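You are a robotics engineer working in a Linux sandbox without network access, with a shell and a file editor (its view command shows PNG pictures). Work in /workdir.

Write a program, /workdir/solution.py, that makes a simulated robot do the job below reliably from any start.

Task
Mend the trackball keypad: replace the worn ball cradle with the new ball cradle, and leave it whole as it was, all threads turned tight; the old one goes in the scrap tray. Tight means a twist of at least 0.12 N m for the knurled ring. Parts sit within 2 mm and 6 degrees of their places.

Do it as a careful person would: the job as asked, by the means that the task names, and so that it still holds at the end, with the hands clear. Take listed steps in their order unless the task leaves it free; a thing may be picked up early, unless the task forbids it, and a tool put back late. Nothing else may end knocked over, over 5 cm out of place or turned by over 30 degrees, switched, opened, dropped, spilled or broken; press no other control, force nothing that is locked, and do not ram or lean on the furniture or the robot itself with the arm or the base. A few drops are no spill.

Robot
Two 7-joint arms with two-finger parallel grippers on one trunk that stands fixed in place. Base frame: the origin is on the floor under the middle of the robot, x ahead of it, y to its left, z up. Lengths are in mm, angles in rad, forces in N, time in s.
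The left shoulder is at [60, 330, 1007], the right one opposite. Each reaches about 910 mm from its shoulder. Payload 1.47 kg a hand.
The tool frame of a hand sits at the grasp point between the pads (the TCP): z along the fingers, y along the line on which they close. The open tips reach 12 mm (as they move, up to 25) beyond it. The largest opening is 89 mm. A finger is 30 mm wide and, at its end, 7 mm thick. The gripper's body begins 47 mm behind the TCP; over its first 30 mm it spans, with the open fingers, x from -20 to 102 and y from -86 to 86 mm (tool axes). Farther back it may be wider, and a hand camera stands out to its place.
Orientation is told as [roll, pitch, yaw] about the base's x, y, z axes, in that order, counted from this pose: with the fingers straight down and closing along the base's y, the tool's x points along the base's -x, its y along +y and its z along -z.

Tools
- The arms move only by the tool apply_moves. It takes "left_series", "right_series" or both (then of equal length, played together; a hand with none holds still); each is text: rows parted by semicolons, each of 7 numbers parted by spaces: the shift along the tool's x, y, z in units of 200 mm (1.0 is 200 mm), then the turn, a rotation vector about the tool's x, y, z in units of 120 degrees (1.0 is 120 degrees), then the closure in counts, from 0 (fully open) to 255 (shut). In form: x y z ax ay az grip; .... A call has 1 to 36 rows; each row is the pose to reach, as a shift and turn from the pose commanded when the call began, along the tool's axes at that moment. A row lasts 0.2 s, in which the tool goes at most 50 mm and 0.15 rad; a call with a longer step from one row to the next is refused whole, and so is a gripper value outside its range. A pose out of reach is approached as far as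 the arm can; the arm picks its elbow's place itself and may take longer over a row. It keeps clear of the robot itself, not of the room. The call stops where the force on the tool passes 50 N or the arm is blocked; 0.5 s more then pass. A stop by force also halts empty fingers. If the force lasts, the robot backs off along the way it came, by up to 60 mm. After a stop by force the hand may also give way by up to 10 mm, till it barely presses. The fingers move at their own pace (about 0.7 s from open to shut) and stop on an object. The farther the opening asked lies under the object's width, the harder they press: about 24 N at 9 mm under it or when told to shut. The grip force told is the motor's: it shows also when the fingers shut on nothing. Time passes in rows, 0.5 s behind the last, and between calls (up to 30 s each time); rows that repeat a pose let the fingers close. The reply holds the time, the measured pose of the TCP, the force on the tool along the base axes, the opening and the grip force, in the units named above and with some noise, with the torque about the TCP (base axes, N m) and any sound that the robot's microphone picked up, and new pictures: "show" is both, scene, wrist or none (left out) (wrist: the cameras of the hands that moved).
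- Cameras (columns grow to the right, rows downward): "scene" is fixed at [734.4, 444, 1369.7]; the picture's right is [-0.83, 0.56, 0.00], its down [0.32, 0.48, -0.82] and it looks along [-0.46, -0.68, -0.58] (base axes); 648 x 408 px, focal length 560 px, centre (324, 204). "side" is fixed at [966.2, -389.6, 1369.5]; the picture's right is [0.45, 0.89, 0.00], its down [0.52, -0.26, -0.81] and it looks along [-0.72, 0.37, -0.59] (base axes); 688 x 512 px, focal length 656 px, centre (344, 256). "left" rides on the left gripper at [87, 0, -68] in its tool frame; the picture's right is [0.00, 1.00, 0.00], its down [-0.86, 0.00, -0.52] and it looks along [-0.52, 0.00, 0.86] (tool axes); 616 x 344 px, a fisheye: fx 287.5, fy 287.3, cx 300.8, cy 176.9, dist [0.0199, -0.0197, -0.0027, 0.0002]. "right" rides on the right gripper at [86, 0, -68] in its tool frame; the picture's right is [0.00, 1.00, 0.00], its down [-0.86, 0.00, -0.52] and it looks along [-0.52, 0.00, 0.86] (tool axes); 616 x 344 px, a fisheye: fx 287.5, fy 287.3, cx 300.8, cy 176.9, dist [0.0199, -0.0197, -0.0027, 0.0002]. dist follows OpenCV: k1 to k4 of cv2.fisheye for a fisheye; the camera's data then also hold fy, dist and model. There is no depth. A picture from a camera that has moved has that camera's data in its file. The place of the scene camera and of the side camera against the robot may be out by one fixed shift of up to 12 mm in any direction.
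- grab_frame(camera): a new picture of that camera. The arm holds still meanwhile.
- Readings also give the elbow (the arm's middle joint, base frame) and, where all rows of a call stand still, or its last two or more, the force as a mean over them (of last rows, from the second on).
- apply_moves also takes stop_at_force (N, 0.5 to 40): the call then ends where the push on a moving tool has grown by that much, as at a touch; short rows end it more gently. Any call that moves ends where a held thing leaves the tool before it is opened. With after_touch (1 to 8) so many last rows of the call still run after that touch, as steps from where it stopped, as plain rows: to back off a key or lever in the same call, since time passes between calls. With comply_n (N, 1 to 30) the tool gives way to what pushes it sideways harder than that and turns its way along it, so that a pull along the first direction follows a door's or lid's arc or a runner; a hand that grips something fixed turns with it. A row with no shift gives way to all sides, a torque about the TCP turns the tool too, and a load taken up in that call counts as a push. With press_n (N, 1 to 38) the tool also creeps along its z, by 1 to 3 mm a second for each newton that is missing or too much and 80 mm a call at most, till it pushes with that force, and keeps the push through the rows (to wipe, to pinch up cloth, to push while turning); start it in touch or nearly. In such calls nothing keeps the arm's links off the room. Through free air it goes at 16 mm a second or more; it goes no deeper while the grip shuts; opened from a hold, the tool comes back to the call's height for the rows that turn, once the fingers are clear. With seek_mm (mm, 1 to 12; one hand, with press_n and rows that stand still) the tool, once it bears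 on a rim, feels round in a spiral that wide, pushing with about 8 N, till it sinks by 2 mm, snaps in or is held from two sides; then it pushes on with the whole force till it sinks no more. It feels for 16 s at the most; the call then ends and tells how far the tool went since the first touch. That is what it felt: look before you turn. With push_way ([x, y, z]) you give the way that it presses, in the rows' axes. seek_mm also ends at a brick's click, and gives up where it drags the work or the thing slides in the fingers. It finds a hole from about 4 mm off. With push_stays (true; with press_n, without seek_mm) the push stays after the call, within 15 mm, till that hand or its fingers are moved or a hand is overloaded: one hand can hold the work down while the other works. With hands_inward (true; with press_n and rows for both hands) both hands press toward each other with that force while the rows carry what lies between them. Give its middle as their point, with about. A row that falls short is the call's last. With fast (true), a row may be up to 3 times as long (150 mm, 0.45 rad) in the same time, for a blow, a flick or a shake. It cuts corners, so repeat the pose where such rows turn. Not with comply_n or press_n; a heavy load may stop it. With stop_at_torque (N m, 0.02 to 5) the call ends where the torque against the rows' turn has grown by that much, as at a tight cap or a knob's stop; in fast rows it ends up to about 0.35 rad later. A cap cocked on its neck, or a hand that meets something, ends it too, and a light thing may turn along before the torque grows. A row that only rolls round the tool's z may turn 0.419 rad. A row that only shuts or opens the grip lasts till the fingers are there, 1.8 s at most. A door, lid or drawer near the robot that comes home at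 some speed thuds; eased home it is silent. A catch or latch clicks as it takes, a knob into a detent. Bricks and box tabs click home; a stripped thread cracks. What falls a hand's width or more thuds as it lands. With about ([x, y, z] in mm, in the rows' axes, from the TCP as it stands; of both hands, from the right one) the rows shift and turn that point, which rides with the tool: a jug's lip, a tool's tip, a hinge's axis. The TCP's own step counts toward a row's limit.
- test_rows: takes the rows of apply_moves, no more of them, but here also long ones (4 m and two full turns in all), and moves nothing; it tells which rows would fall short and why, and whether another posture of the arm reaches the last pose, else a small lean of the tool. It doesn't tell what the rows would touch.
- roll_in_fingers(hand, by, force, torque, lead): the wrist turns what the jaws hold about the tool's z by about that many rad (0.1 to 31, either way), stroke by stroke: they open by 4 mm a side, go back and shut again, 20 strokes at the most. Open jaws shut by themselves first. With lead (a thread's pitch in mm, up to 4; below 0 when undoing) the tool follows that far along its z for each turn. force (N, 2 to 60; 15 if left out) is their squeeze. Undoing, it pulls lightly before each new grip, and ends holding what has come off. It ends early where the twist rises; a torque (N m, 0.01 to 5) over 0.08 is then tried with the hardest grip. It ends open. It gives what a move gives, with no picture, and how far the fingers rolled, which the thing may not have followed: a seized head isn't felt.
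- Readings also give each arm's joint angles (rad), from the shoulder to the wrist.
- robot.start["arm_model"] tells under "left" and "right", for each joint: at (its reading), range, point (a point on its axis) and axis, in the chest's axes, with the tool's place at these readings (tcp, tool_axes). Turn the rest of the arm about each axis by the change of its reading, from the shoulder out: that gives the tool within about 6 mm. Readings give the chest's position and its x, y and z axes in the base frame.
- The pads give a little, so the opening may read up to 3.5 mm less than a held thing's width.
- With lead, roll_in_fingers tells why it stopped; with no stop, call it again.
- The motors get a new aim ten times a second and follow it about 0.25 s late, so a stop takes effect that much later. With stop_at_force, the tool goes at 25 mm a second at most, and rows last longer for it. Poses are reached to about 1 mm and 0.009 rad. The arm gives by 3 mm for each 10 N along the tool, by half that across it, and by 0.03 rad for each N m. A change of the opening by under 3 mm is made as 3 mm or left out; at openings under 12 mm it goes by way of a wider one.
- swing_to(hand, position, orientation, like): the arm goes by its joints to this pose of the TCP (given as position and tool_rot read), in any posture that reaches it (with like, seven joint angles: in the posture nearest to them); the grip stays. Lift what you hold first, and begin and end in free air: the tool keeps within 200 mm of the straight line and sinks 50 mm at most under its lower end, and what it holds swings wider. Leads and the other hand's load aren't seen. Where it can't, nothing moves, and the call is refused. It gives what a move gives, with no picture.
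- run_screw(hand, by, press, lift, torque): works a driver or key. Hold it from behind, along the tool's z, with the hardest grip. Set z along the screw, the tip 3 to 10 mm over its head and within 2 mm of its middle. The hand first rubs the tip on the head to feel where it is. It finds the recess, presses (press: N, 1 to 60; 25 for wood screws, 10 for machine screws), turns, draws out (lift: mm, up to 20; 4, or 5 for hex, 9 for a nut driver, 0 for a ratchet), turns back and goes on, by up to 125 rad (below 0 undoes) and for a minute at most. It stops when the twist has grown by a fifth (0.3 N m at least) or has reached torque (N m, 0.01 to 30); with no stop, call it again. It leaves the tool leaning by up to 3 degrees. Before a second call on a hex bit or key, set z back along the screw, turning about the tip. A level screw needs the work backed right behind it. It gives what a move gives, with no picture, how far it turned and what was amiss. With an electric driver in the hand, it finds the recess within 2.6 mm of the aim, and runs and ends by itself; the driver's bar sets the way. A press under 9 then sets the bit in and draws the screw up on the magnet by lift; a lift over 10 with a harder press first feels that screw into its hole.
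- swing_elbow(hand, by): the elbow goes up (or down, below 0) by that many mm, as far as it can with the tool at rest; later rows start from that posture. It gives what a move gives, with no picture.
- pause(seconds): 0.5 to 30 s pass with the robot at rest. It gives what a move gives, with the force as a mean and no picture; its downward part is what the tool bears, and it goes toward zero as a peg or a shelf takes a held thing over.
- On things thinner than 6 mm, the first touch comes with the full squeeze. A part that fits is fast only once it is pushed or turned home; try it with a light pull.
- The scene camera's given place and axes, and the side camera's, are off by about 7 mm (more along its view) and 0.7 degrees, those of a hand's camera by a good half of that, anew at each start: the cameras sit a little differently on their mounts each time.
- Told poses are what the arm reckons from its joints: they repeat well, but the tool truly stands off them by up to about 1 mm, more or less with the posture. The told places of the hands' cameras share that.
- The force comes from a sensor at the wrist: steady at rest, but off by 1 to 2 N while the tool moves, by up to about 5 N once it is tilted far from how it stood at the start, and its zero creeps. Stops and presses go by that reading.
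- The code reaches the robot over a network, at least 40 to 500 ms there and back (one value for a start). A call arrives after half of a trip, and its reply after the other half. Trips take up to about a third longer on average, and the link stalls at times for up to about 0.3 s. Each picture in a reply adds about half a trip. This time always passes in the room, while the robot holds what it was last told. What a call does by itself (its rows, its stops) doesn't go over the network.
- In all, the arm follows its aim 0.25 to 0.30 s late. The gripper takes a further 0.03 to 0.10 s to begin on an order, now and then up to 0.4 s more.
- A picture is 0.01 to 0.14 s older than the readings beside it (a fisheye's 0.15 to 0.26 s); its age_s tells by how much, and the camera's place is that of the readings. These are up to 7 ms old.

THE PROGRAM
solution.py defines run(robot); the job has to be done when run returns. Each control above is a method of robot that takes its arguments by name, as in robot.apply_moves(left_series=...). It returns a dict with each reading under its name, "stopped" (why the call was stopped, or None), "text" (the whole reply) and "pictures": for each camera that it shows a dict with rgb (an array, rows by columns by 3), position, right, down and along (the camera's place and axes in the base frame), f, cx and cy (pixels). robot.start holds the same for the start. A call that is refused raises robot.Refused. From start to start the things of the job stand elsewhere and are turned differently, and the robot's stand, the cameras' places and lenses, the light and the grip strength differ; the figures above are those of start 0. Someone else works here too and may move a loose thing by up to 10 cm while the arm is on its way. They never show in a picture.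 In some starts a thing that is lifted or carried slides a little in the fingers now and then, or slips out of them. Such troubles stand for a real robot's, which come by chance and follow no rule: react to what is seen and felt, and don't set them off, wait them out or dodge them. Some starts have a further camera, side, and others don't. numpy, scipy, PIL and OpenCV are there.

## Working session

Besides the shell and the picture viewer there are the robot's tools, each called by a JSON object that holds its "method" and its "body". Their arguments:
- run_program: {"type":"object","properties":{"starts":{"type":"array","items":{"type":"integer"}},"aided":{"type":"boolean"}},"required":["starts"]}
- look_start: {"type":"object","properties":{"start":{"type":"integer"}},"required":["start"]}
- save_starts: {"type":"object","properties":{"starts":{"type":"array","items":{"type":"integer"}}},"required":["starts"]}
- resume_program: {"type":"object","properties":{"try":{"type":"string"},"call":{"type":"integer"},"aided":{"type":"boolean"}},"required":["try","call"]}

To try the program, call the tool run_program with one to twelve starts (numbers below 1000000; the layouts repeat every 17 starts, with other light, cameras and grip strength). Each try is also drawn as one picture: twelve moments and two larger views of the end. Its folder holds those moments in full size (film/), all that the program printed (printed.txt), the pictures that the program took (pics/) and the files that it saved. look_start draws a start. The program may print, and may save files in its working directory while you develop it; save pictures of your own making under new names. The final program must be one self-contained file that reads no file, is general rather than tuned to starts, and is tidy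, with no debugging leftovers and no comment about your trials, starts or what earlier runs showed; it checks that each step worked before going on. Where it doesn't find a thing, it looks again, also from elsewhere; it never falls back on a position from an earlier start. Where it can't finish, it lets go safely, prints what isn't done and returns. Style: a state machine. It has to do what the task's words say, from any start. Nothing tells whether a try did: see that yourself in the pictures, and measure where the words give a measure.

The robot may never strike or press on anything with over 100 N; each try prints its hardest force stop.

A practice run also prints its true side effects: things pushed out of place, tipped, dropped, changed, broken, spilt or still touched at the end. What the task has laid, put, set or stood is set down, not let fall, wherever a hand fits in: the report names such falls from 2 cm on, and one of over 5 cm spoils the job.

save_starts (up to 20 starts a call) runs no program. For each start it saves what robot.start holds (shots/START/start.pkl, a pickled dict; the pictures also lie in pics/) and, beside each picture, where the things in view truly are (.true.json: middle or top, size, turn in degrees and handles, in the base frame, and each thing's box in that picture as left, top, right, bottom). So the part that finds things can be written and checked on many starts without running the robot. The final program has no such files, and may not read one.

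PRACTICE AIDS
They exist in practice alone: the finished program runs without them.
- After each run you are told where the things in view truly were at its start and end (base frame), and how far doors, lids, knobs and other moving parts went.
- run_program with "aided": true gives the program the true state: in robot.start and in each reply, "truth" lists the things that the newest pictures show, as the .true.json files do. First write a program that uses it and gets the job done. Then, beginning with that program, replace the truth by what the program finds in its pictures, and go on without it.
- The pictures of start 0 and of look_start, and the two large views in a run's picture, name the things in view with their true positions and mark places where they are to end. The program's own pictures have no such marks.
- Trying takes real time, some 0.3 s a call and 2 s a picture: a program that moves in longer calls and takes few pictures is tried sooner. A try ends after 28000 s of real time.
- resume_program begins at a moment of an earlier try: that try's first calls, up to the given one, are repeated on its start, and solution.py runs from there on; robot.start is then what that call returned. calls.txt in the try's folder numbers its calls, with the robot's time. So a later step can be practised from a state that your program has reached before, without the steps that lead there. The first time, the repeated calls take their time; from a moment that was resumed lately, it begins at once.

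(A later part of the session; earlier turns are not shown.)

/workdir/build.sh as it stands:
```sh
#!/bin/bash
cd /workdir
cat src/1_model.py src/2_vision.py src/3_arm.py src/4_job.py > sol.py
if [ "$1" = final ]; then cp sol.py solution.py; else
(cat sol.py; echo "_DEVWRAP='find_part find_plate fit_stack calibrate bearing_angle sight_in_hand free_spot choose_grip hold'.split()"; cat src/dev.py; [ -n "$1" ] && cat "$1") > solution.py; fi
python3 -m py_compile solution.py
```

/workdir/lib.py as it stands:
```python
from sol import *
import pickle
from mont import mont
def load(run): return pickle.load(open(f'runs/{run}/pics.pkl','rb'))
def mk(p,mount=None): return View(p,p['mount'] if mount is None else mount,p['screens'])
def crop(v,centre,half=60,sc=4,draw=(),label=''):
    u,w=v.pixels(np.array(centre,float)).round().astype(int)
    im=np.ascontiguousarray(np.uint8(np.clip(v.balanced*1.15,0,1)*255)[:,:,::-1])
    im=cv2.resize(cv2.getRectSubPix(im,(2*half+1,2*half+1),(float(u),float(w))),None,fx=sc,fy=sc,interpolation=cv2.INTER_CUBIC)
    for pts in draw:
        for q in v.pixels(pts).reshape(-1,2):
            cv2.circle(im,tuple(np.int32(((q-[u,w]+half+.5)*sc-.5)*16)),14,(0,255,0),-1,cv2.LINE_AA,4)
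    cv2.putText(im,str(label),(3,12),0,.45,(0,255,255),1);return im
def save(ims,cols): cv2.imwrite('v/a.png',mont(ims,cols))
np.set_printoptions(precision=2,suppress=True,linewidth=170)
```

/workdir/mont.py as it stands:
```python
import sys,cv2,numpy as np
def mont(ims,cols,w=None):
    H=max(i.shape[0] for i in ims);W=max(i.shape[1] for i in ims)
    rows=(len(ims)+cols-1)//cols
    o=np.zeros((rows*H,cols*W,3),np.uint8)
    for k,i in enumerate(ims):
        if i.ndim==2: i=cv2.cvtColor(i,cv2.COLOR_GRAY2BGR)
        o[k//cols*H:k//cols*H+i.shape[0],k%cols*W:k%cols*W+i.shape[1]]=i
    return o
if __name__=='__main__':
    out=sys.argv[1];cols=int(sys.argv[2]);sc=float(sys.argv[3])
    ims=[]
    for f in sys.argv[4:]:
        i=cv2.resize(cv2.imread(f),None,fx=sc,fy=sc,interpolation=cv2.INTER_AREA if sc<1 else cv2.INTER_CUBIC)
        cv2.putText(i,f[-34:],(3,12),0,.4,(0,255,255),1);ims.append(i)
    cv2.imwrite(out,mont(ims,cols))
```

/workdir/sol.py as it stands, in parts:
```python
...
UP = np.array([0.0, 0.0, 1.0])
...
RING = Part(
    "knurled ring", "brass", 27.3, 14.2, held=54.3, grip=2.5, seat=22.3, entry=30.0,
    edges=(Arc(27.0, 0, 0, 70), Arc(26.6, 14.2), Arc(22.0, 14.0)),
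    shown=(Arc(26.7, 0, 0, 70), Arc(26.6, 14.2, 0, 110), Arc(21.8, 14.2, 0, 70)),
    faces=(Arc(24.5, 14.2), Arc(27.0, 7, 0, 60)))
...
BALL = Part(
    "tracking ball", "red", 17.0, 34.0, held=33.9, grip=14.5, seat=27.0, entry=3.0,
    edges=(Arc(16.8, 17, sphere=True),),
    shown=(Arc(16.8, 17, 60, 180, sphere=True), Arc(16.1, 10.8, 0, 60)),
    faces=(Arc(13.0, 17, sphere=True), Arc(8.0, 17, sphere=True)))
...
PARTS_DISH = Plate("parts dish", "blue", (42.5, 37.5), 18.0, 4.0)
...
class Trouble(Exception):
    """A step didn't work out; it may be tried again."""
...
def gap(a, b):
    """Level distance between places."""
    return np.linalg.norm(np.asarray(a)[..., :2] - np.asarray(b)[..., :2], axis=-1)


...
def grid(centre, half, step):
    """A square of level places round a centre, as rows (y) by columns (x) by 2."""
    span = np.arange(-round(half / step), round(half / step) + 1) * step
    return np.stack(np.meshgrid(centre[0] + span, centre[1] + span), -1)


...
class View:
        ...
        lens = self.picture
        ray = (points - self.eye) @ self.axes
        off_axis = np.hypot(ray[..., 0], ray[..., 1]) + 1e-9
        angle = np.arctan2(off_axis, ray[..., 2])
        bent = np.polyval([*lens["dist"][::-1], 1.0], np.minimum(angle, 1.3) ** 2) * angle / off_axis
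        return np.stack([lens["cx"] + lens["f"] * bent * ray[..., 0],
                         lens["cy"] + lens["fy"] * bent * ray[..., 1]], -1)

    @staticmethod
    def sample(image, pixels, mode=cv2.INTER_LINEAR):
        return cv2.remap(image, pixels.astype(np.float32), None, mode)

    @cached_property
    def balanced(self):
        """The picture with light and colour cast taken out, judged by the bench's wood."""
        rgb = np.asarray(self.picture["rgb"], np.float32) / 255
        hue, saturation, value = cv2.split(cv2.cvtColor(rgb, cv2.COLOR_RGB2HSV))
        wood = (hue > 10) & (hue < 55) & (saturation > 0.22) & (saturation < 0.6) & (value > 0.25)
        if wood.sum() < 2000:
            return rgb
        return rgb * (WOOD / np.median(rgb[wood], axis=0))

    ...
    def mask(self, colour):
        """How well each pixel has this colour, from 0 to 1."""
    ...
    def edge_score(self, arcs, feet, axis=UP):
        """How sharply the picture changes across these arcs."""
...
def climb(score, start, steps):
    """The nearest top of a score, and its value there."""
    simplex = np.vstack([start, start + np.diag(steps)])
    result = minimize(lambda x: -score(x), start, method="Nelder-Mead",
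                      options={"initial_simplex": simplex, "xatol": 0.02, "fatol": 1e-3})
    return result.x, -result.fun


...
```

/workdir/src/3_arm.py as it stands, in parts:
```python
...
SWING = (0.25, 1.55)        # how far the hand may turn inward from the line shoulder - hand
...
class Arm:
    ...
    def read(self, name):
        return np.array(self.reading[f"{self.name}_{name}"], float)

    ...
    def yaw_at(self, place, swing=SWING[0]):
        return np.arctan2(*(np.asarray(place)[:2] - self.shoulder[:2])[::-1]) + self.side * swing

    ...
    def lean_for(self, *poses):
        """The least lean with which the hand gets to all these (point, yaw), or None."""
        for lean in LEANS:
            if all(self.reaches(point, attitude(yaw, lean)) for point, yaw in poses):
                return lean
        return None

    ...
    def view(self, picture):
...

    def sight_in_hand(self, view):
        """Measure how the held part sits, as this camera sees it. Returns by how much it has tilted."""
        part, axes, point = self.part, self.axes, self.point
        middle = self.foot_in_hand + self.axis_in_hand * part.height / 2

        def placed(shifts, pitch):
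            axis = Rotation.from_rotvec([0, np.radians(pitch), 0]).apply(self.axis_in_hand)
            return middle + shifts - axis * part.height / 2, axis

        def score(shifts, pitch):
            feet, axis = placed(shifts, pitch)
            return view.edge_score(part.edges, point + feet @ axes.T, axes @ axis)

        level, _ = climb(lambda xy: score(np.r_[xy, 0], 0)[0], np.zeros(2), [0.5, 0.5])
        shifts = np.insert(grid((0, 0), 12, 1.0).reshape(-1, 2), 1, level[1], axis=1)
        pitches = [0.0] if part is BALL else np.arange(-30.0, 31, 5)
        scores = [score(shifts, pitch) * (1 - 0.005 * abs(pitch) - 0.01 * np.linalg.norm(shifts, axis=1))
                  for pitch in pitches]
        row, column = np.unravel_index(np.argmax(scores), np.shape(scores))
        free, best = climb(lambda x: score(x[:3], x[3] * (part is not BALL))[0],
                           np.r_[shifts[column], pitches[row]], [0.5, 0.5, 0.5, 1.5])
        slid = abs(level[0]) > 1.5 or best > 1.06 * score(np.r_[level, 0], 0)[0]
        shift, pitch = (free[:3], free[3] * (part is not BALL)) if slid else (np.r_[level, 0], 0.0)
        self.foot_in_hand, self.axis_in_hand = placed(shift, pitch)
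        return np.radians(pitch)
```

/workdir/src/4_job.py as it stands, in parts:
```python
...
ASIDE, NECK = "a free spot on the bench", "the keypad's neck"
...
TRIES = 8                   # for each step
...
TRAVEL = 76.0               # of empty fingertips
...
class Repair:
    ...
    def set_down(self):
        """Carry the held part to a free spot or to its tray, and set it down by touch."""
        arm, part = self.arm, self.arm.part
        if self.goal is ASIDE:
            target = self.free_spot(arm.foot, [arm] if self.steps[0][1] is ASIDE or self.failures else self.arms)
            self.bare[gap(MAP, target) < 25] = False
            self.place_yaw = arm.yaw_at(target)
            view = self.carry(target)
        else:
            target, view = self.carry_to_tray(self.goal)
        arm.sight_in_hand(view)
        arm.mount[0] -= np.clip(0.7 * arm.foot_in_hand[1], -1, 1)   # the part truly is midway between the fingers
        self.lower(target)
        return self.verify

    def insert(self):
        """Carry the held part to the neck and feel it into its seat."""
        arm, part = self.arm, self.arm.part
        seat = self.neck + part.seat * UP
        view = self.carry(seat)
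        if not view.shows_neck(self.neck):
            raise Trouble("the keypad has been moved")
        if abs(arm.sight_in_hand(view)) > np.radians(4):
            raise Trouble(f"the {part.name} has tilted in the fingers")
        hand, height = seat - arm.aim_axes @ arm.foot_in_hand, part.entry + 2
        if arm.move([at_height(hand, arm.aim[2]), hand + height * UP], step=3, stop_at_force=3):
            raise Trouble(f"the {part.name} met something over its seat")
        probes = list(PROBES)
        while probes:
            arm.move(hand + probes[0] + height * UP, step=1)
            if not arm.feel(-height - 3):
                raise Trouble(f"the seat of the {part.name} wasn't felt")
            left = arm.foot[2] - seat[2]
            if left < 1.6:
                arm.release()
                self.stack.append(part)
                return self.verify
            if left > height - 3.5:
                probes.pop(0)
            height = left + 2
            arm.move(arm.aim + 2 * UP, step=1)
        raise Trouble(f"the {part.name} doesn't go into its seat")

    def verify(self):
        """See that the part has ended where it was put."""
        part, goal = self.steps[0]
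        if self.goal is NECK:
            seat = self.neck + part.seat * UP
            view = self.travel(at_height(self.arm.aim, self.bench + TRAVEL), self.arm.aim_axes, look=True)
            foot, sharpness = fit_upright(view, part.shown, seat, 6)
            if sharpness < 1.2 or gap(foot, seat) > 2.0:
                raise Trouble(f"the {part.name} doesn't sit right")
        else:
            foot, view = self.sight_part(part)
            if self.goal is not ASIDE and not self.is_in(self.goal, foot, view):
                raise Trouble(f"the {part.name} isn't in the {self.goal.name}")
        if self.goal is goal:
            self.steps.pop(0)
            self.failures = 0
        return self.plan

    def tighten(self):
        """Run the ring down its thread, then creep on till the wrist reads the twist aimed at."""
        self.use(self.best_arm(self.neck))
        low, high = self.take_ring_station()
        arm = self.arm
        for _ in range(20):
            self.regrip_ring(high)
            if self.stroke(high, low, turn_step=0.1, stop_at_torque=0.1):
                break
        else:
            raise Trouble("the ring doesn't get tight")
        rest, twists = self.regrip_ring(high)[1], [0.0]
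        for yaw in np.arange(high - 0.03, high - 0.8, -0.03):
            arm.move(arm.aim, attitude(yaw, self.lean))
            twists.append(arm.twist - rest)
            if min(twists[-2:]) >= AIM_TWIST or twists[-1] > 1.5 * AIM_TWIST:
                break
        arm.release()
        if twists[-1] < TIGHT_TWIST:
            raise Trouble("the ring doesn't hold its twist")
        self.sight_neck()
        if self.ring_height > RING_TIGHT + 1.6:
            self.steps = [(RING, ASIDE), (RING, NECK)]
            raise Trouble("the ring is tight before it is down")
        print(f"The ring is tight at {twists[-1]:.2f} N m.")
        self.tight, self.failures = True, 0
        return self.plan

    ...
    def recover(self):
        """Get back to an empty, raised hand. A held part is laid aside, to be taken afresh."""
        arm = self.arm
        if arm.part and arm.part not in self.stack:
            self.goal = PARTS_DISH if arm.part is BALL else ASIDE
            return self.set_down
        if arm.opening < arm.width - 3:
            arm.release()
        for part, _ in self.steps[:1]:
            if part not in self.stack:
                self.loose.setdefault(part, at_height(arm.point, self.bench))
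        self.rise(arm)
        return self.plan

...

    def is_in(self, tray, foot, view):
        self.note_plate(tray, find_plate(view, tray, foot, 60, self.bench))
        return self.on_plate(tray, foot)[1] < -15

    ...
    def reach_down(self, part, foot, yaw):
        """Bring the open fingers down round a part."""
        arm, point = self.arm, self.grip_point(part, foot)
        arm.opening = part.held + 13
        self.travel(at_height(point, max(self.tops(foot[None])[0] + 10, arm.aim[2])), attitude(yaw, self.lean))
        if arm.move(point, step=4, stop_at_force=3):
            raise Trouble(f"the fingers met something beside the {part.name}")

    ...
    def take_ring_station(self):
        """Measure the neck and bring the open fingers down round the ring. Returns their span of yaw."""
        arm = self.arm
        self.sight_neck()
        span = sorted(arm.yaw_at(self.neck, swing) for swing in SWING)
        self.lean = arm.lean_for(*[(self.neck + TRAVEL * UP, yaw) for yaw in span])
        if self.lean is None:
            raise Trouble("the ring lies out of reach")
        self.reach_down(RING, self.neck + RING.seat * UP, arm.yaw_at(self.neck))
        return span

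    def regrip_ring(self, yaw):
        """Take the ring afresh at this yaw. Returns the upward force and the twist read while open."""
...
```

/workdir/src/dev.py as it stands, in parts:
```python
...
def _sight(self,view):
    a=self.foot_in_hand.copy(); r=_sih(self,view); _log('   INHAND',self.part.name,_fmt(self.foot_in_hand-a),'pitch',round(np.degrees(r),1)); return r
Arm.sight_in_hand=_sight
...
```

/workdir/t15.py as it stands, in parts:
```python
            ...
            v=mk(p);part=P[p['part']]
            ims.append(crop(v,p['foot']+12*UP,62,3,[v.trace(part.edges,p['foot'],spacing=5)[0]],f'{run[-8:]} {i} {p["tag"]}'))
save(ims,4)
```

```bash
cd /workdir && python3 - <<'E'
p='src/3_arm.py';s=open(p).read()
i=s.index("    def sight_in_hand")
s=s[:i]+'''    def sight_in_hand(self, view):
        """Measure how the held part sits, as this camera sees it. Returns whether it is as it was taken."""
        part, axes, point = self.part, self.axes, self.point
        middle = self.foot_in_hand + self.axis_in_hand * part.height / 2
        tilts = part is not BALL

        def placed(shifts, pitch):
            axis = Rotation.from_rotvec([0, np.radians(pitch * tilts), 0]).apply(self.axis_in_hand)
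            return middle + shifts - axis * part.height / 2, axis

        def score(shifts, pitch):
            feet, axis = placed(shifts, pitch)
            return view.edge_score(part.edges, point + feet @ axes.T, axes @ axis)

        in_pads = grid((0, 0), 10, 1.0).reshape(-1, 2)
        shifts = np.vstack([np.insert(in_pads, 1, across, axis=1) for across in (-1, 0, 1)])
        pitches = np.arange(-25.0, 26, 5) if tilts else [0.0]
        scores = [score(shifts, pitch) * (1 - 0.005 * abs(pitch) - 0.01 * np.linalg.norm(shifts, axis=1))
                  for pitch in pitches]
        row, column = np.unravel_index(np.argmax(scores), np.shape(scores))
        free, _ = climb(lambda x: score(x[:3], x[3])[0], np.r_[shifts[column], pitches[row]], [0.5, 0.5, 0.5, 1.5])
        # If it hasn't slid, its height in the hand is known, and the rest can be had more exactly.
        level, _ = climb(lambda xy: score(np.r_[xy, 0], 0)[0], np.array([free[0] + free[2], free[1]]), [0.3, 0.3])
        steady = abs(level[0]) < 1.5 and np.linalg.norm(free[:3]) < 3.0 and abs(free[3] * tilts) < 4.5
        self.foot_in_hand, self.axis_in_hand = placed(np.r_[level, 0], 0) if steady else placed(free[:3], free[3])
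        return steady


'''
open(p,'w').write(s)
p='src/4_job.py';s=open(p).read()
s=s.replace('''        arm.sight_in_hand(view)
        arm.mount[0] -= np.clip(0.7 * arm.foot_in_hand[1], -1, 1)   # the part truly is midway between the fingers
''','''        if not self.failures and arm.sight_in_hand(view):
            arm.mount[0] -= 0.7 * arm.foot_in_hand[1]       # the part truly is midway between the fingers
''')
s=s.replace('''        if abs(arm.sight_in_hand(view)) > np.radians(4):
            raise Trouble(f"the {part.name} has tilted in the fingers")
''','''        if not arm.sight_in_hand(view) and self.failures < TRIES / 2:
            raise Trouble(f"the {part.name} has slid in the fingers")
''')
s=s.replace('''        span = sorted(arm.yaw_at(self.neck, swing) for swing in SWING)
        self.lean = arm.lean_for(*[(self.neck + TRAVEL * UP, yaw) for yaw in span])
        if self.lean is None:
            raise Trouble("the ring lies out of reach")
        self.reach_down(RING, self.neck + RING.seat * UP, arm.yaw_at(self.neck))
        return span
''','''        choices = []
        for swing in np.linspace(SWING[1], 0.75, 5):
            span = sorted(arm.yaw_at(self.neck, np.array([SWING[0], swing])))
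            lean = arm.lean_for(*[(self.neck + TRAVEL * UP, yaw) for yaw in span])
            if lean is not None:
                choices.append((5 * lean - swing, lean, span))
        if not choices:
            raise Trouble("the ring lies out of reach")
        _, self.lean, span = min(choices)
        self.reach_down(RING, self.neck + RING.seat * UP, arm.yaw_at(self.neck))
        return span
''')
s=s.replace('''        for _ in range(20):
            self.regrip_ring(high)''','''        for _ in range(round(24 / (high - low))):
            self.regrip_ring(high)''')
s=s.replace("np.arange(high - 0.03, high - 0.8, -0.03)","np.arange(high - 0.03, max(high - 0.8, low), -0.03)")
s=s.replace('''            if sharpness < 1.2 or gap(foot, seat) > 2.0:
''','''            if sharpness < 1.2 or gap(foot, seat) > 2.0:
                self.steps.insert(0, (part, self.refuge(part)))
''')
s=s.replace("self.goal = PARTS_DISH if arm.part is BALL else ASIDE","self.goal = self.refuge(arm.part)")
s=s.replace('''    def is_in(self, tray''','''    @staticmethod
    def refuge(part):
        """Where a part can wait: the ball would roll off the bench."""
        return PARTS_DISH if part is BALL else ASIDE

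    def is_in(self, tray''')
open(p,'w').write(s)
p='src/dev.py';s=open(p).read()
s=s.replace("'pitch',round(np.degrees(r),1))","'tilt',round(np.degrees(np.arccos(min(1,(self.axes@self.axis_in_hand)[2]))),1),'' if r else 'SLID')")
open(p,'w').write(s)
E
sed -i "s/ sight_in_hand free_spot/ free_spot/" build.sh; ./build.sh; grep -n "not self.failures and" src/4_job.py
```

```text
143:        if not self.failures and arm.sight_in_hand(view):
```

```bash
cd /workdir && sed -i 's/if not self.failures and arm.sight_in_hand(view):/if arm.sight_in_hand(view):/' src/4_job.py && ./build.sh && cat > ev.sh <<'E'
#!/bin/bash
# ev.sh RUNPREFIX : troubles, slides and insertion attempts of each run
for d in runs/$1*; do r=$(basename $d); echo "## $r"; grep -E '!!|SLID|Traceback|Error|sound|heard' $d/log.txt | sed 's/^ *//' | cut -c1-150; python3 - $r <<'P'
import re,sys
st=None;n=0;out=[]
for l in open(f'runs/{sys.argv[1]}/log.txt'):
    if l.startswith('=='):
        if st: out.append('%s:%d'%(st,n))
        m=re.match(r'== insert .*?(\w+) (right|left)',l);st=m and m[1]+('(L)' if m[2]=='left' else '');n=0
    elif st and 'stopped' in l: n+=1
print('   inserts',' '.join(out))
P
done
E
chmod +x ev.sh
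```

```text
(no output)
```

{"method": "run_program", "body": {"starts": [14,15,3,6,1,9], "aided": true}}

```text
start 14: the program ran to its end; ended at 797 s after 346 calls; force stops 0; side effects: none; picture: runs/013_start14/film.png
truly, at the start (base frame, mm): trackball keypad middle [696.0, 68.0, 814.0], turned -88.0 degrees; ball cradle middle [599.0, -18.0, 808.0], turned -90.0 degrees; tracking ball middle [686.0, 8.0, 844.0], turned -88.0 degrees; ball collar middle [686.0, 8.0, 838.0], turned -88.0 degrees; knurled ring middle [686.0, 8.0, 825.0], turned -88.0 degrees; scrap tray inside top [585.0, 205.0, 804.0], turned -90.0 degrees; scrap tray middle [585.0, 205.0, 809.0], turned -90.0 degrees; dummy spring middle [585.0, -345.0, 814.0], turned -90.0 degrees; parts dish middle [680.0, -145.0, 809.0], turned -90.0 degrees
truly, at the end (base frame, mm): trackball keypad middle [696.0, 67.0, 814.0], turned -89.0 degrees; ball cradle middle [686.0, 7.0, 830.0], turned -87.0 degrees; tracking ball middle [686.0, 7.0, 844.0], turned -86.0 degrees; ball collar middle [686.0, 7.0, 838.0], turned -83.0 degrees; knurled ring middle [635.0, 35.0, 818.0], turned -13.0 degrees; worn ball cradle middle [587.0, 205.0, 812.0], turned -102.0 degrees; scrap tray inside top [585.0, 205.0, 804.0], turned -90.0 degrees; giant switch housing middle [585.0, -425.0, 812.0], turned -87.0 degrees; water jug middle [650.0, 490.0, 884.0], turned 90.0 degrees; dummy spring middle [585.0, -345.0, 814.0], turned -90.0 degrees
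truly, parts that move: switch opener lever turns from 60 (shut) to 0 (open) degrees: 60 at the start, 60 to 60 on the way, 60 at the end
insert: the knurled ring slipped out of the fingers
fetch: the knurled ring isn't to be seen
fetch: the knurled ring isn't to be seen
fetch: the knurled ring isn't to be seen
fetch: the knurled ring isn't to be seen
fetch: the knurled ring isn't to be seen
fetch: the knurled ring isn't to be seen
fetch: the knurled ring isn't to be seen
Not done: the knurled ring to the keypad's neck.
Not done: tightening the ring.

start 15: the program ran to its end; ended at 720 s after 387 calls; force stops 0; side effects: none; picture: runs/013_start15/film.png
truly, at the start (base frame, mm): trackball keypad middle [677.0, 95.0, 814.0], turned -81.0 degrees; ball cradle middle [601.0, -138.0, 808.0], turned -58.0 degrees; tracking ball middle [675.0, 34.0, 844.0], turned -81.0 degrees; ball collar middle [675.0, 34.0, 838.0], turned -81.0 degrees; knurled ring middle [675.0, 34.0, 825.0], turned -81.0 degrees; scrap tray inside top [585.0, 255.0, 804.0], turned -90.0 degrees; scrap tray middle [585.0, 255.0, 809.0], turned -90.0 degrees; dummy spring middle [585.0, -295.0, 814.0], turned -90.0 degrees; parts dish middle [680.0, -95.0, 809.0], turned -90.0 degrees
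truly, at the end (base frame, mm): trackball keypad middle [676.0, 95.0, 814.0], turned -82.0 degrees; ball cradle middle [674.0, 34.0, 830.0], turned -82.0 degrees; tracking ball middle [674.0, 34.0, 844.0], turned -99.0 degrees; ball collar middle [674.0, 34.0, 838.0], turned -82.0 degrees; knurled ring middle [673.0, 34.0, 825.0], turned 109.0 degrees; worn ball cradle middle [589.0, 255.0, 812.0], turned -65.0 degrees; scrap tray inside top [585.0, 255.0, 804.0], turned -90.0 degrees; water jug middle [650.0, 540.0, 884.0], turned 90.0 degrees; giant switch housing middle [585.0, -375.0, 812.0], turned -87.0 degrees; dummy spring middle [585.0, -295.0, 814.0], turned -90.0 degrees
truly, parts that move: switch opener lever turns from 60 (shut) to 0 (open) degrees: 60 at the start, 60 to 60 on the way, 60 at the end
verify: the tracking ball doesn't sit right
verify: the tracking ball doesn't sit right
The ring is tight at 0.20 N m.
The keypad is mended, and the worn cradle is in the scrap tray.

start 3: the program ran to its end; ended at 527 s after 252 calls; force stops 0; side effects: none; picture: runs/013_start3/film.png
truly, at the start (base frame, mm): trackball keypad middle [643.0, -25.0, 814.0], turned -91.0 degrees; ball cradle middle [683.0, -288.0, 808.0], turned 39.0 degrees; tracking ball middle [630.0, -85.0, 844.0], turned -91.0 degrees; ball collar middle [630.0, -85.0, 838.0], turned -91.0 degrees; knurled ring middle [630.0, -85.0, 825.0], turned -91.0 degrees; scrap tray inside top [585.0, 155.0, 804.0], turned -90.0 degrees; scrap tray middle [585.0, 155.0, 809.0], turned -90.0 degrees; electric screwdriver middle [645.0, 257.0, 808.0], turned -10.0 degrees
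truly, at the end (base frame, mm): trackball keypad middle [643.0, -25.0, 814.0], turned -91.0 degrees; ball cradle middle [630.0, -85.0, 830.0], turned 29.0 degrees; tracking ball middle [630.0, -85.0, 844.0], turned -92.0 degrees; ball collar middle [629.0, -85.0, 838.0], turned -91.0 degrees; knurled ring middle [629.0, -85.0, 825.0], turned 104.0 degrees; worn ball cradle middle [587.0, 155.0, 812.0], turned -100.0 degrees; scrap tray inside top [585.0, 155.0, 804.0], turned -90.0 degrees; giant switch housing middle [585.0, -475.0, 812.0], turned -87.0 degrees; dummy spring middle [585.0, -395.0, 814.0], turned -90.0 degrees; water jug middle [650.0, 440.0, 884.0], turned 90.0 degrees
truly, parts that move: switch opener lever turns from 60 (shut) to 0 (open) degrees: 60 at the start, 60 to 60 on the way, 60 at the end
The ring is tight at 0.42 N m.
The keypad is mended, and the worn cradle is in the scrap tray.

start 6: the program ran to its end; ended at 227 s after 94 calls; force stops 0; side effects: none; picture: runs/013_start6/film.png
truly, at the start (base frame, mm): trackball keypad middle [582.0, 71.0, 814.0], turned -85.0 degrees; ball cradle middle [580.0, -172.0, 808.0], turned -165.0 degrees; tracking ball middle [576.0, 10.0, 844.0], turned -85.0 degrees; ball collar middle [576.0, 10.0, 838.0], turned -85.0 degrees; knurled ring middle [576.0, 10.0, 825.0], turned -85.0 degrees; scrap tray inside top [585.0, 255.0, 804.0], turned -90.0 degrees; scrap tray middle [585.0, 255.0, 809.0], turned -90.0 degrees; dummy spring middle [585.0, -295.0, 814.0], turned -90.0 degrees; electric screwdriver middle [645.0, 357.0, 808.0], turned -10.0 degrees; giant switch housing middle [585.0, -375.0, 812.0], turned -87.0 degrees; parts dish middle [680.0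, -95.0, 809.0], turned -90.0 degrees; contact leaf middle [685.0, -331.0, 819.0], turned -90.0 degrees; slotted holder middle [685.0, -355.0, 806.0], turned -90.0 degrees; light module middle [685.0, -381.0, 819.0], turned -90.0 degrees; water jug middle [650.0, 540.0, 884.0], turned 90.0 degrees
truly, at the end (base frame, mm): trackball keypad middle [583.0, 71.0, 814.0], turned -84.0 degrees; ball cradle middle [580.0, -172.0, 808.0], turned -165.0 degrees; tracking ball middle [577.0, 11.0, 844.0], turned -84.0 degrees; ball collar middle [577.0, 11.0, 838.0], turned -84.0 degrees; knurled ring middle [680.0, -208.0, 807.0], turned -63.0 degrees; scrap tray inside top [585.0, 255.0, 804.0], turned -90.0 degrees; giant switch housing middle [585.0, -375.0, 812.0], turned -87.0 degrees; water jug middle [650.0, 540.0, 884.0], turned 90.0 degrees; dummy spring middle [585.0, -295.0, 814.0], turned -90.0 degrees
truly, parts that move: switch opener lever turns from 60 (shut) to 0 (open) degrees: 60 at the start, 60 to 60 on the way, 60 at the end
unscrew: the views of the keypad don't agree
set_down: there is no free spot on the bench
set_down: there is no free spot on the bench
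set_down: there is no free spot on the bench
set_down: there is no free spot on the bench
set_down: there is no free spot on the bench
set_down: there is no free spot on the bench
set_down: there is no free spot on the bench
set_down: there is no free spot on the bench
set_down: there is no free spot on the bench
set_down: there is no free spot on the bench
set_down: there is no free spot on the bench
Not done: the ball collar to a free spot on the bench.
Not done: the tracking ball to parts dish.
Not done: the worn ball cradle to scrap tray.
Not done: the new ball cradle to the keypad's neck.
Not done: the tracking ball to the keypad's neck.
Not done: the ball collar to the keypad's neck.
Not done: the knurled ring to the keypad's neck.
Not done: tightening the ring.

start 1: the program ran to its end; ended at 520 s after 244 calls; force stops 0; side effects: none; picture: runs/013_start1/film.png
truly, at the start (base frame, mm): trackball keypad middle [585.0, -13.0, 814.0], turned -74.0 degrees; ball cradle middle [450.0, -310.0, 808.0], turned 62.0 degrees; tracking ball middle [590.0, -74.0, 844.0], turned -74.0 degrees; ball collar middle [590.0, -74.0, 838.0], turned -74.0 degrees; knurled ring middle [590.0, -74.0, 825.0], turned -74.0 degrees; scrap tray inside top [444.0, 30.0, 804.0], turned 88.0 degrees; scrap tray middle [444.0, 30.0, 809.0], turned 88.0 degrees; electric screwdriver middle [545.0, 257.0, 808.0], turned -10.0 degrees; dummy spring middle [485.0, -395.0, 814.0], turned -90.0 degrees; parts dish middle [580.0, -195.0, 809.0], turned -90.0 degrees; switch opener lever middle [751.0, -40.0, 1016.0], turned to 60.0 degrees (shut 60.0, open 0.0); giant switch housing middle [485.0, -475.0, 812.0], turned -87.0 degrees; contact leaf middle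 [585.0, -431.0, 819.0], turned -90.0 degrees; slotted holder middle [585.0, -455.0, 806.0], turned -90.0 degrees; light module middle [585.0, -481.0, 819.0], turned -90.0 degrees; water jug middle [550.0, 440.0, 884.0], turned 90.0 degrees
truly, at the end (base frame, mm): trackball keypad middle [585.0, -14.0, 814.0], turned -74.0 degrees; ball cradle middle [591.0, -75.0, 830.0], turned 47.0 degrees; tracking ball middle [591.0, -75.0, 844.0], turned -75.0 degrees; ball collar middle [591.0, -75.0, 838.0], turned -72.0 degrees; knurled ring middle [591.0, -75.0, 825.0], turned 130.0 degrees; worn ball cradle middle [444.0, 30.0, 812.0], turned -85.0 degrees; scrap tray inside top [444.0, 30.0, 804.0], turned 88.0 degrees; water jug middle [550.0, 440.0, 884.0], turned 90.0 degrees; giant switch housing middle [485.0, -475.0, 812.0], turned -87.0 degrees; dummy spring middle [485.0, -395.0, 814.0], turned -90.0 degrees; lamp plinth middle [540.0, -590.0, 810.0], turned -90.0 degrees; light module middle [585.0, -481.0, 819.0], turned -90.0 degrees; contact leaf middle [585.0, -431.0, 819.0], turned -90.0 degrees; slotted holder middle [585.0, -455.0, 806.0], turned -90.0 degrees; electric screwdriver middle [545.0, 257.0, 808.0], turned -10.0 degrees
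truly, parts that move: switch opener lever turns from 60 (shut) to 0 (open) degrees: 60 at the start, 60 to 60 on the way, 60 at the end
The ring is tight at 0.21 N m.
The keypad is mended, and the worn cradle is in the scrap tray.

start 9: the program ran to its end; ended at 490 s after 245 calls; force stops 0; side effects: none; picture: runs/013_start9/film.png
truly, at the start (base frame, mm): trackball keypad middle [549.0, 80.0, 814.0], turned -95.0 degrees; ball cradle middle [436.0, 25.0, 808.0], turned 98.0 degrees; tracking ball middle [532.0, 22.0, 844.0], turned -95.0 degrees; ball collar middle [532.0, 22.0, 838.0], turned -95.0 degrees; knurled ring middle [532.0, 22.0, 825.0], turned -95.0 degrees; scrap tray inside top [435.0, 255.0, 804.0], turned -90.0 degrees; scrap tray middle [435.0, 255.0, 809.0], turned -90.0 degrees; electric screwdriver middle [495.0, 357.0, 808.0], turned -10.0 degrees; parts dish middle [530.0, -95.0, 809.0], turned -90.0 degrees; dummy spring middle [435.0, -295.0, 814.0], turned -90.0 degrees; water jug middle [500.0, 540.0, 884.0], turned 90.0 degrees; switch opener lever middle [701.0, 60.0, 1016.0], turned to 60.0 degrees (shut 60.0, open 0.0); contact leaf middle [535.0, -331.0, 819.0], turned -90.0 degrees; giant switch housing middle [435.0, -375.0, 812.0], turned -87.0 degrees; keyboard switch middle [670.0, -159.0, 812.0], turned -84.0 degrees; slotted holder middle [535.0, -355.0, 806.0], turned -90.0 degrees
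truly, at the end (base frame, mm): trackball keypad middle [549.0, 81.0, 814.0], turned -95.0 degrees; ball cradle middle [532.0, 22.0, 830.0], turned 146.0 degrees; tracking ball middle [532.0, 22.0, 844.0], turned -103.0 degrees; ball collar middle [532.0, 22.0, 838.0], turned -93.0 degrees; knurled ring middle [532.0, 22.0, 825.0], turned 101.0 degrees; worn ball cradle middle [438.0, 253.0, 812.0], turned -117.0 degrees; scrap tray inside top [435.0, 254.0, 804.0], turned -90.0 degrees; water jug middle [500.0, 540.0, 884.0], turned 90.0 degrees; giant switch housing middle [435.0, -375.0, 812.0], turned -87.0 degrees; lamp plinth middle [490.0, -490.0, 810.0], turned -90.0 degrees; electric screwdriver middle [495.0, 357.0, 808.0], turned -10.0 degrees; dummy spring middle [435.0, -295.0, 814.0], turned -90.0 degrees; light module middle [535.0, -381.0, 819.0], turned -90.0 degrees; contact leaf middle [535.0, -331.0, 819.0], turned -90.0 degrees; scrap tray middle [435.0, 254.0, 809.0], turned -90.0 degrees; slotted holder middle [535.0, -355.0, 806.0], turned -90.0 degrees
truly, parts that move: switch opener lever turns from 60 (shut) to 0 (open) degrees: 60 at the start, 60 to 60 on the way, 60 at the end
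The ring is tight at 0.35 N m.
The keypad is mended, and the worn cradle is in the scrap tray.
```

```bash
cd /workdir && ./ev.sh 013 | uniq -c -w 40 | cut -c1-170; grep -n "slipped" -B8 -A6 runs/013_start14/log.txt | cut -c1-260 | head -40
```

```text
      1 ## 013_start1
      1    inserts cradle:1 ball:1 collar:1 ring:1
      1 ## 013_start14
      1 INHAND ball collar [0.22, 0.06, -2.1] tilt 0.7 SLID
      1 !! TROUBLE the knurled ring slipped out of the fingers call 219
      7 !! TROUBLE the knurled ring isn't to be seen call 248
      1    inserts cradle:5 ball:1 collar:4 ring:1
      1 ## 013_start15
      2 !! TROUBLE the tracking ball doesn't sit right call 209
      1    inserts cradle:1 ball:1 ball:1 ball:1 collar:1 ring:1
      1 ## 013_start3
      1    inserts cradle:1 ball:1 collar:1 ring:1
      1 ## 013_start6
      1 !! TROUBLE the views of the keypad don't agree call 19
     11 !! TROUBLE there is no free spot on the bench call 90
      1    inserts 
      1 ## 013_start9
      1 INHAND ball collar [-3.15, -0.62, 2.3] tilt 2.0 SLID
      1    inserts cradle:1 ball:1 collar:1 ring:1
500-== insert knurled ring right call 217 t 426.2
501-      TRUE knurled ring [586.0, 69.0, 875.0] -6.0 0
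502-      # 218 r [583.2, 68.9, 893.0] [-0.005, -0.052, 0.401] F [0.2, 0.2, -0.5] Tz -0.02 w 54.5  
503-      TRUE ball cradle [686.0, 7.0, 830.0] -87.0 0
504-      TRUE tracking ball [686.0, 7.0, 844.0] -86.0 1
505-      TRUE ball collar [686.0, 7.0, 838.0] -84.0 0
506-      TRUE knurled ring [635.0, 35.0, 818.0] -13.0 27
507-      # 219 r [665.8, 18.2, 892.3] [0.005, -0.052, 0.272] F [0.2, 0.1, 0.3] Tz -0.02 w 44.4 stopped in row 9: the held thing left the tool; the commanded pose is now the measured one 
508:!! TROUBLE the knurled ring slipped out of the fingers call 219
509-== recover knurled ring right call 219 t 431.9
510-      # 220 r [665.9, 18.1, 898.7] [0.003, -0.051, 0.274] F [0.2, 0.2, -0.1] Tz -0.02 w 44.4  
511-== fetch knurled ring right call 220 t 432.9
512-      TRUE ball collar [686.0, 7.0, 838.0] -83.0 0
513-      # 221 r [666.8, 18.7, 873.3] [0.007, 0.004, 0.272] F [0.3, 0.2, 0.0] Tz -0.01 w 65.5  
514-   pic 48
```

View /workdir/runs/013_start14/film.png

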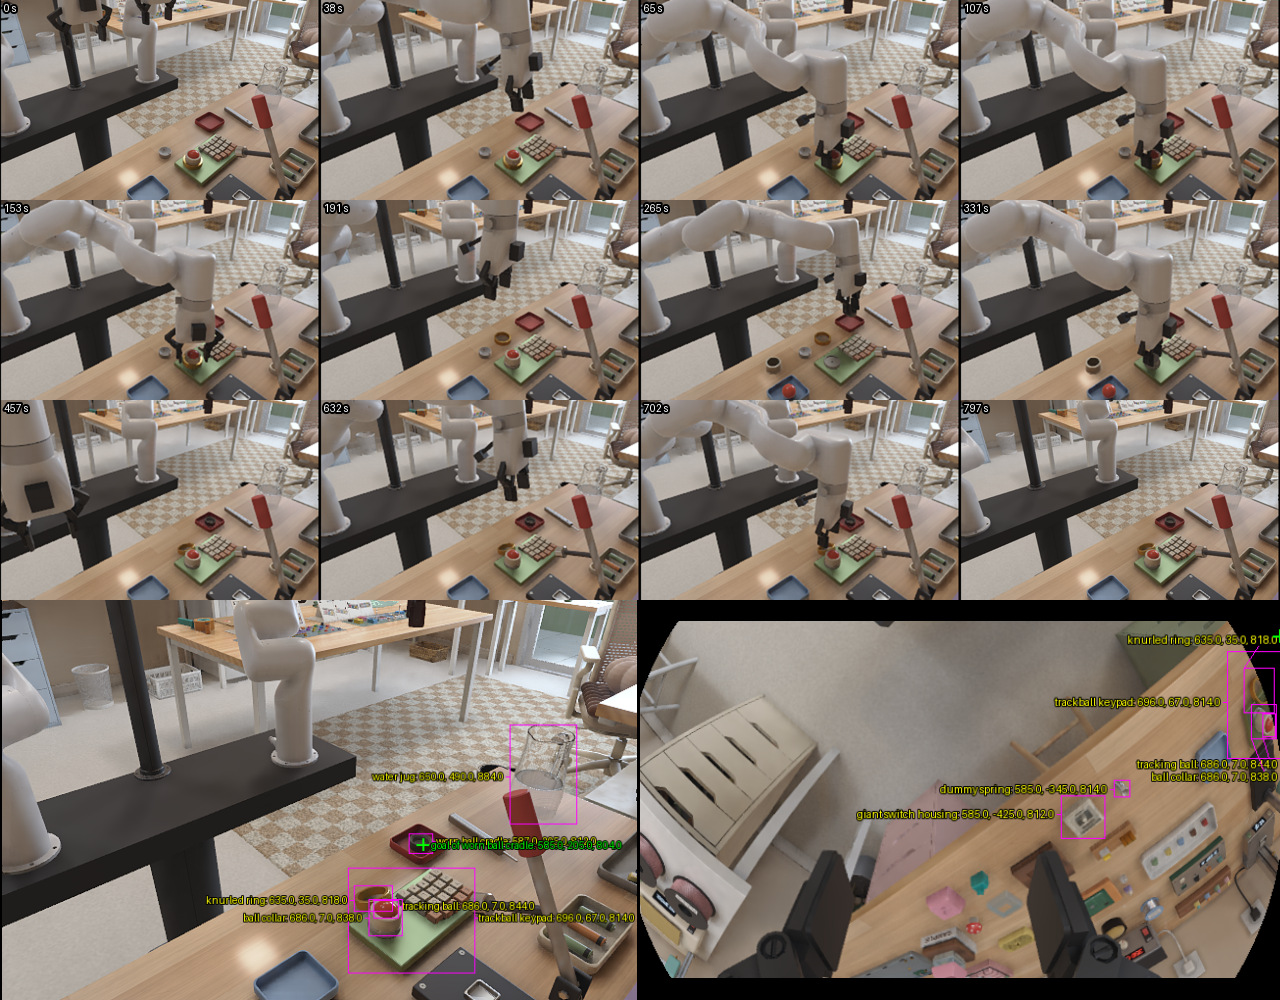

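```bash
cd /workdir && grep -E "calibrate|free_spot|find_plate|find_part" runs/013_start6/log.txt | cut -c1-150 | head -24; grep -B3 "sit right" runs/013_start15/log.txt | cut -c1-130; cat > t17.py <<'E'
from lib import *
import sys
ps=load('013_start6');ims=[]
for i in (0,1,2,3,4,5,6,7,8,9,10,11):
    p=ps[i];im=np.ascontiguousarray(np.asarray(p['rgb'])[:,:,::-1]);im=cv2.resize(im,None,fx=.65,fy=.65);cv2.putText(im,f'{i} {p["tag"]}',(30,15),0,.5,(0,255,255));ims.append(im)
p=[p for p in ps if p['tag'].startswith(('fetch','unscrew')) and p['point'][2]>1000][-1]
v=mk(p);ims=ims[:10]+[cv2.resize(np.ascontiguousarray(np.asarray(p['rgb'])[:,:,::-1]),None,fx=.65,fy=.65),cv2.resize(cv2.cvtColor(np.uint8(255*v.mask('wood')*v.clear),cv2.COLOR_GRAY2BGR),None,fx=.65,fy=.65)]
save(ims,3)
E
python3 t17.py
```

```text
   find_plate keypad [503.7, -89.5, 1100.0] 240 800.00 -> [593.7, 74.0, 4.82]
   find_plate scrap tray [642.2, 34.8, 1101.0] 240 800.00 -> [597.2, 254.8, 1.57]
   find_plate parts dish [642.2, 34.9, 1101.1] 240 800.00 -> [692.2, -96.6, 1.57]
   find_part new ball cradle [568.6, -20.0, 1100.5] 200 support -> [590.4, -172.38, 800.0]
   free_spot [588.04, 13.07, 800.0] (.) -> [680.0, -208.0, 800.0]
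   find_plate keypad [593.7, 74.0, 4.82] 120 800.30 -> [593.7, 72.5, 4.8]
   calibrate .. .. [586.98, 11.68, 800.3] -> ([5.16, -3.92, -4.05, 0.0, -0.0, 0.0] [577.17, 11.03, 800.3] 2.32)
   find_plate keypad [593.7, 72.5, 4.8] 120 800.30 -> [593.7, 72.5, 4.8]
   calibrate .. .. [586.98, 11.68, 800.3] -> ([4.51, -3.66, -2.23, 0.01, -0.0, 0.0] [576.99, 10.72, 800.3] 0.51)
   find_plate keypad [593.7, 72.5, 4.8] 120 800.30 -> [587.2, 75.5, 4.8]
   free_spot [576.36, 10.45, 854.5] (.) -> [680.0, -208.0, 800.3]
   find_part knurled ring [680.09, -208.4, 800.3] 130 support -> [680.9, -208.27, 800.3]
   find_plate keypad [583.89, 71.73, 4.8] 120 800.30 -> [588.89, 75.23, 4.8]
== verify tracking ball right call 208 t 394.6
      # 209 r [670.6, 33.0, 899.4] [0.0, -0.103, 0.288] F [0.2, -0.2, -0.2] Tz 0.0 w 43.2  
   pic 44
!! TROUBLE the tracking ball doesn't sit right call 209
--
== verify tracking ball right call 235 t 444.5
      # 236 r [673.1, 33.1, 898.6] [-0.002, -0.052, 0.284] F [0.1, -0.6, -0.4] Tz 0.03 w 43.6  
   pic 52
!! TROUBLE the tracking ball doesn't sit right call 236
```

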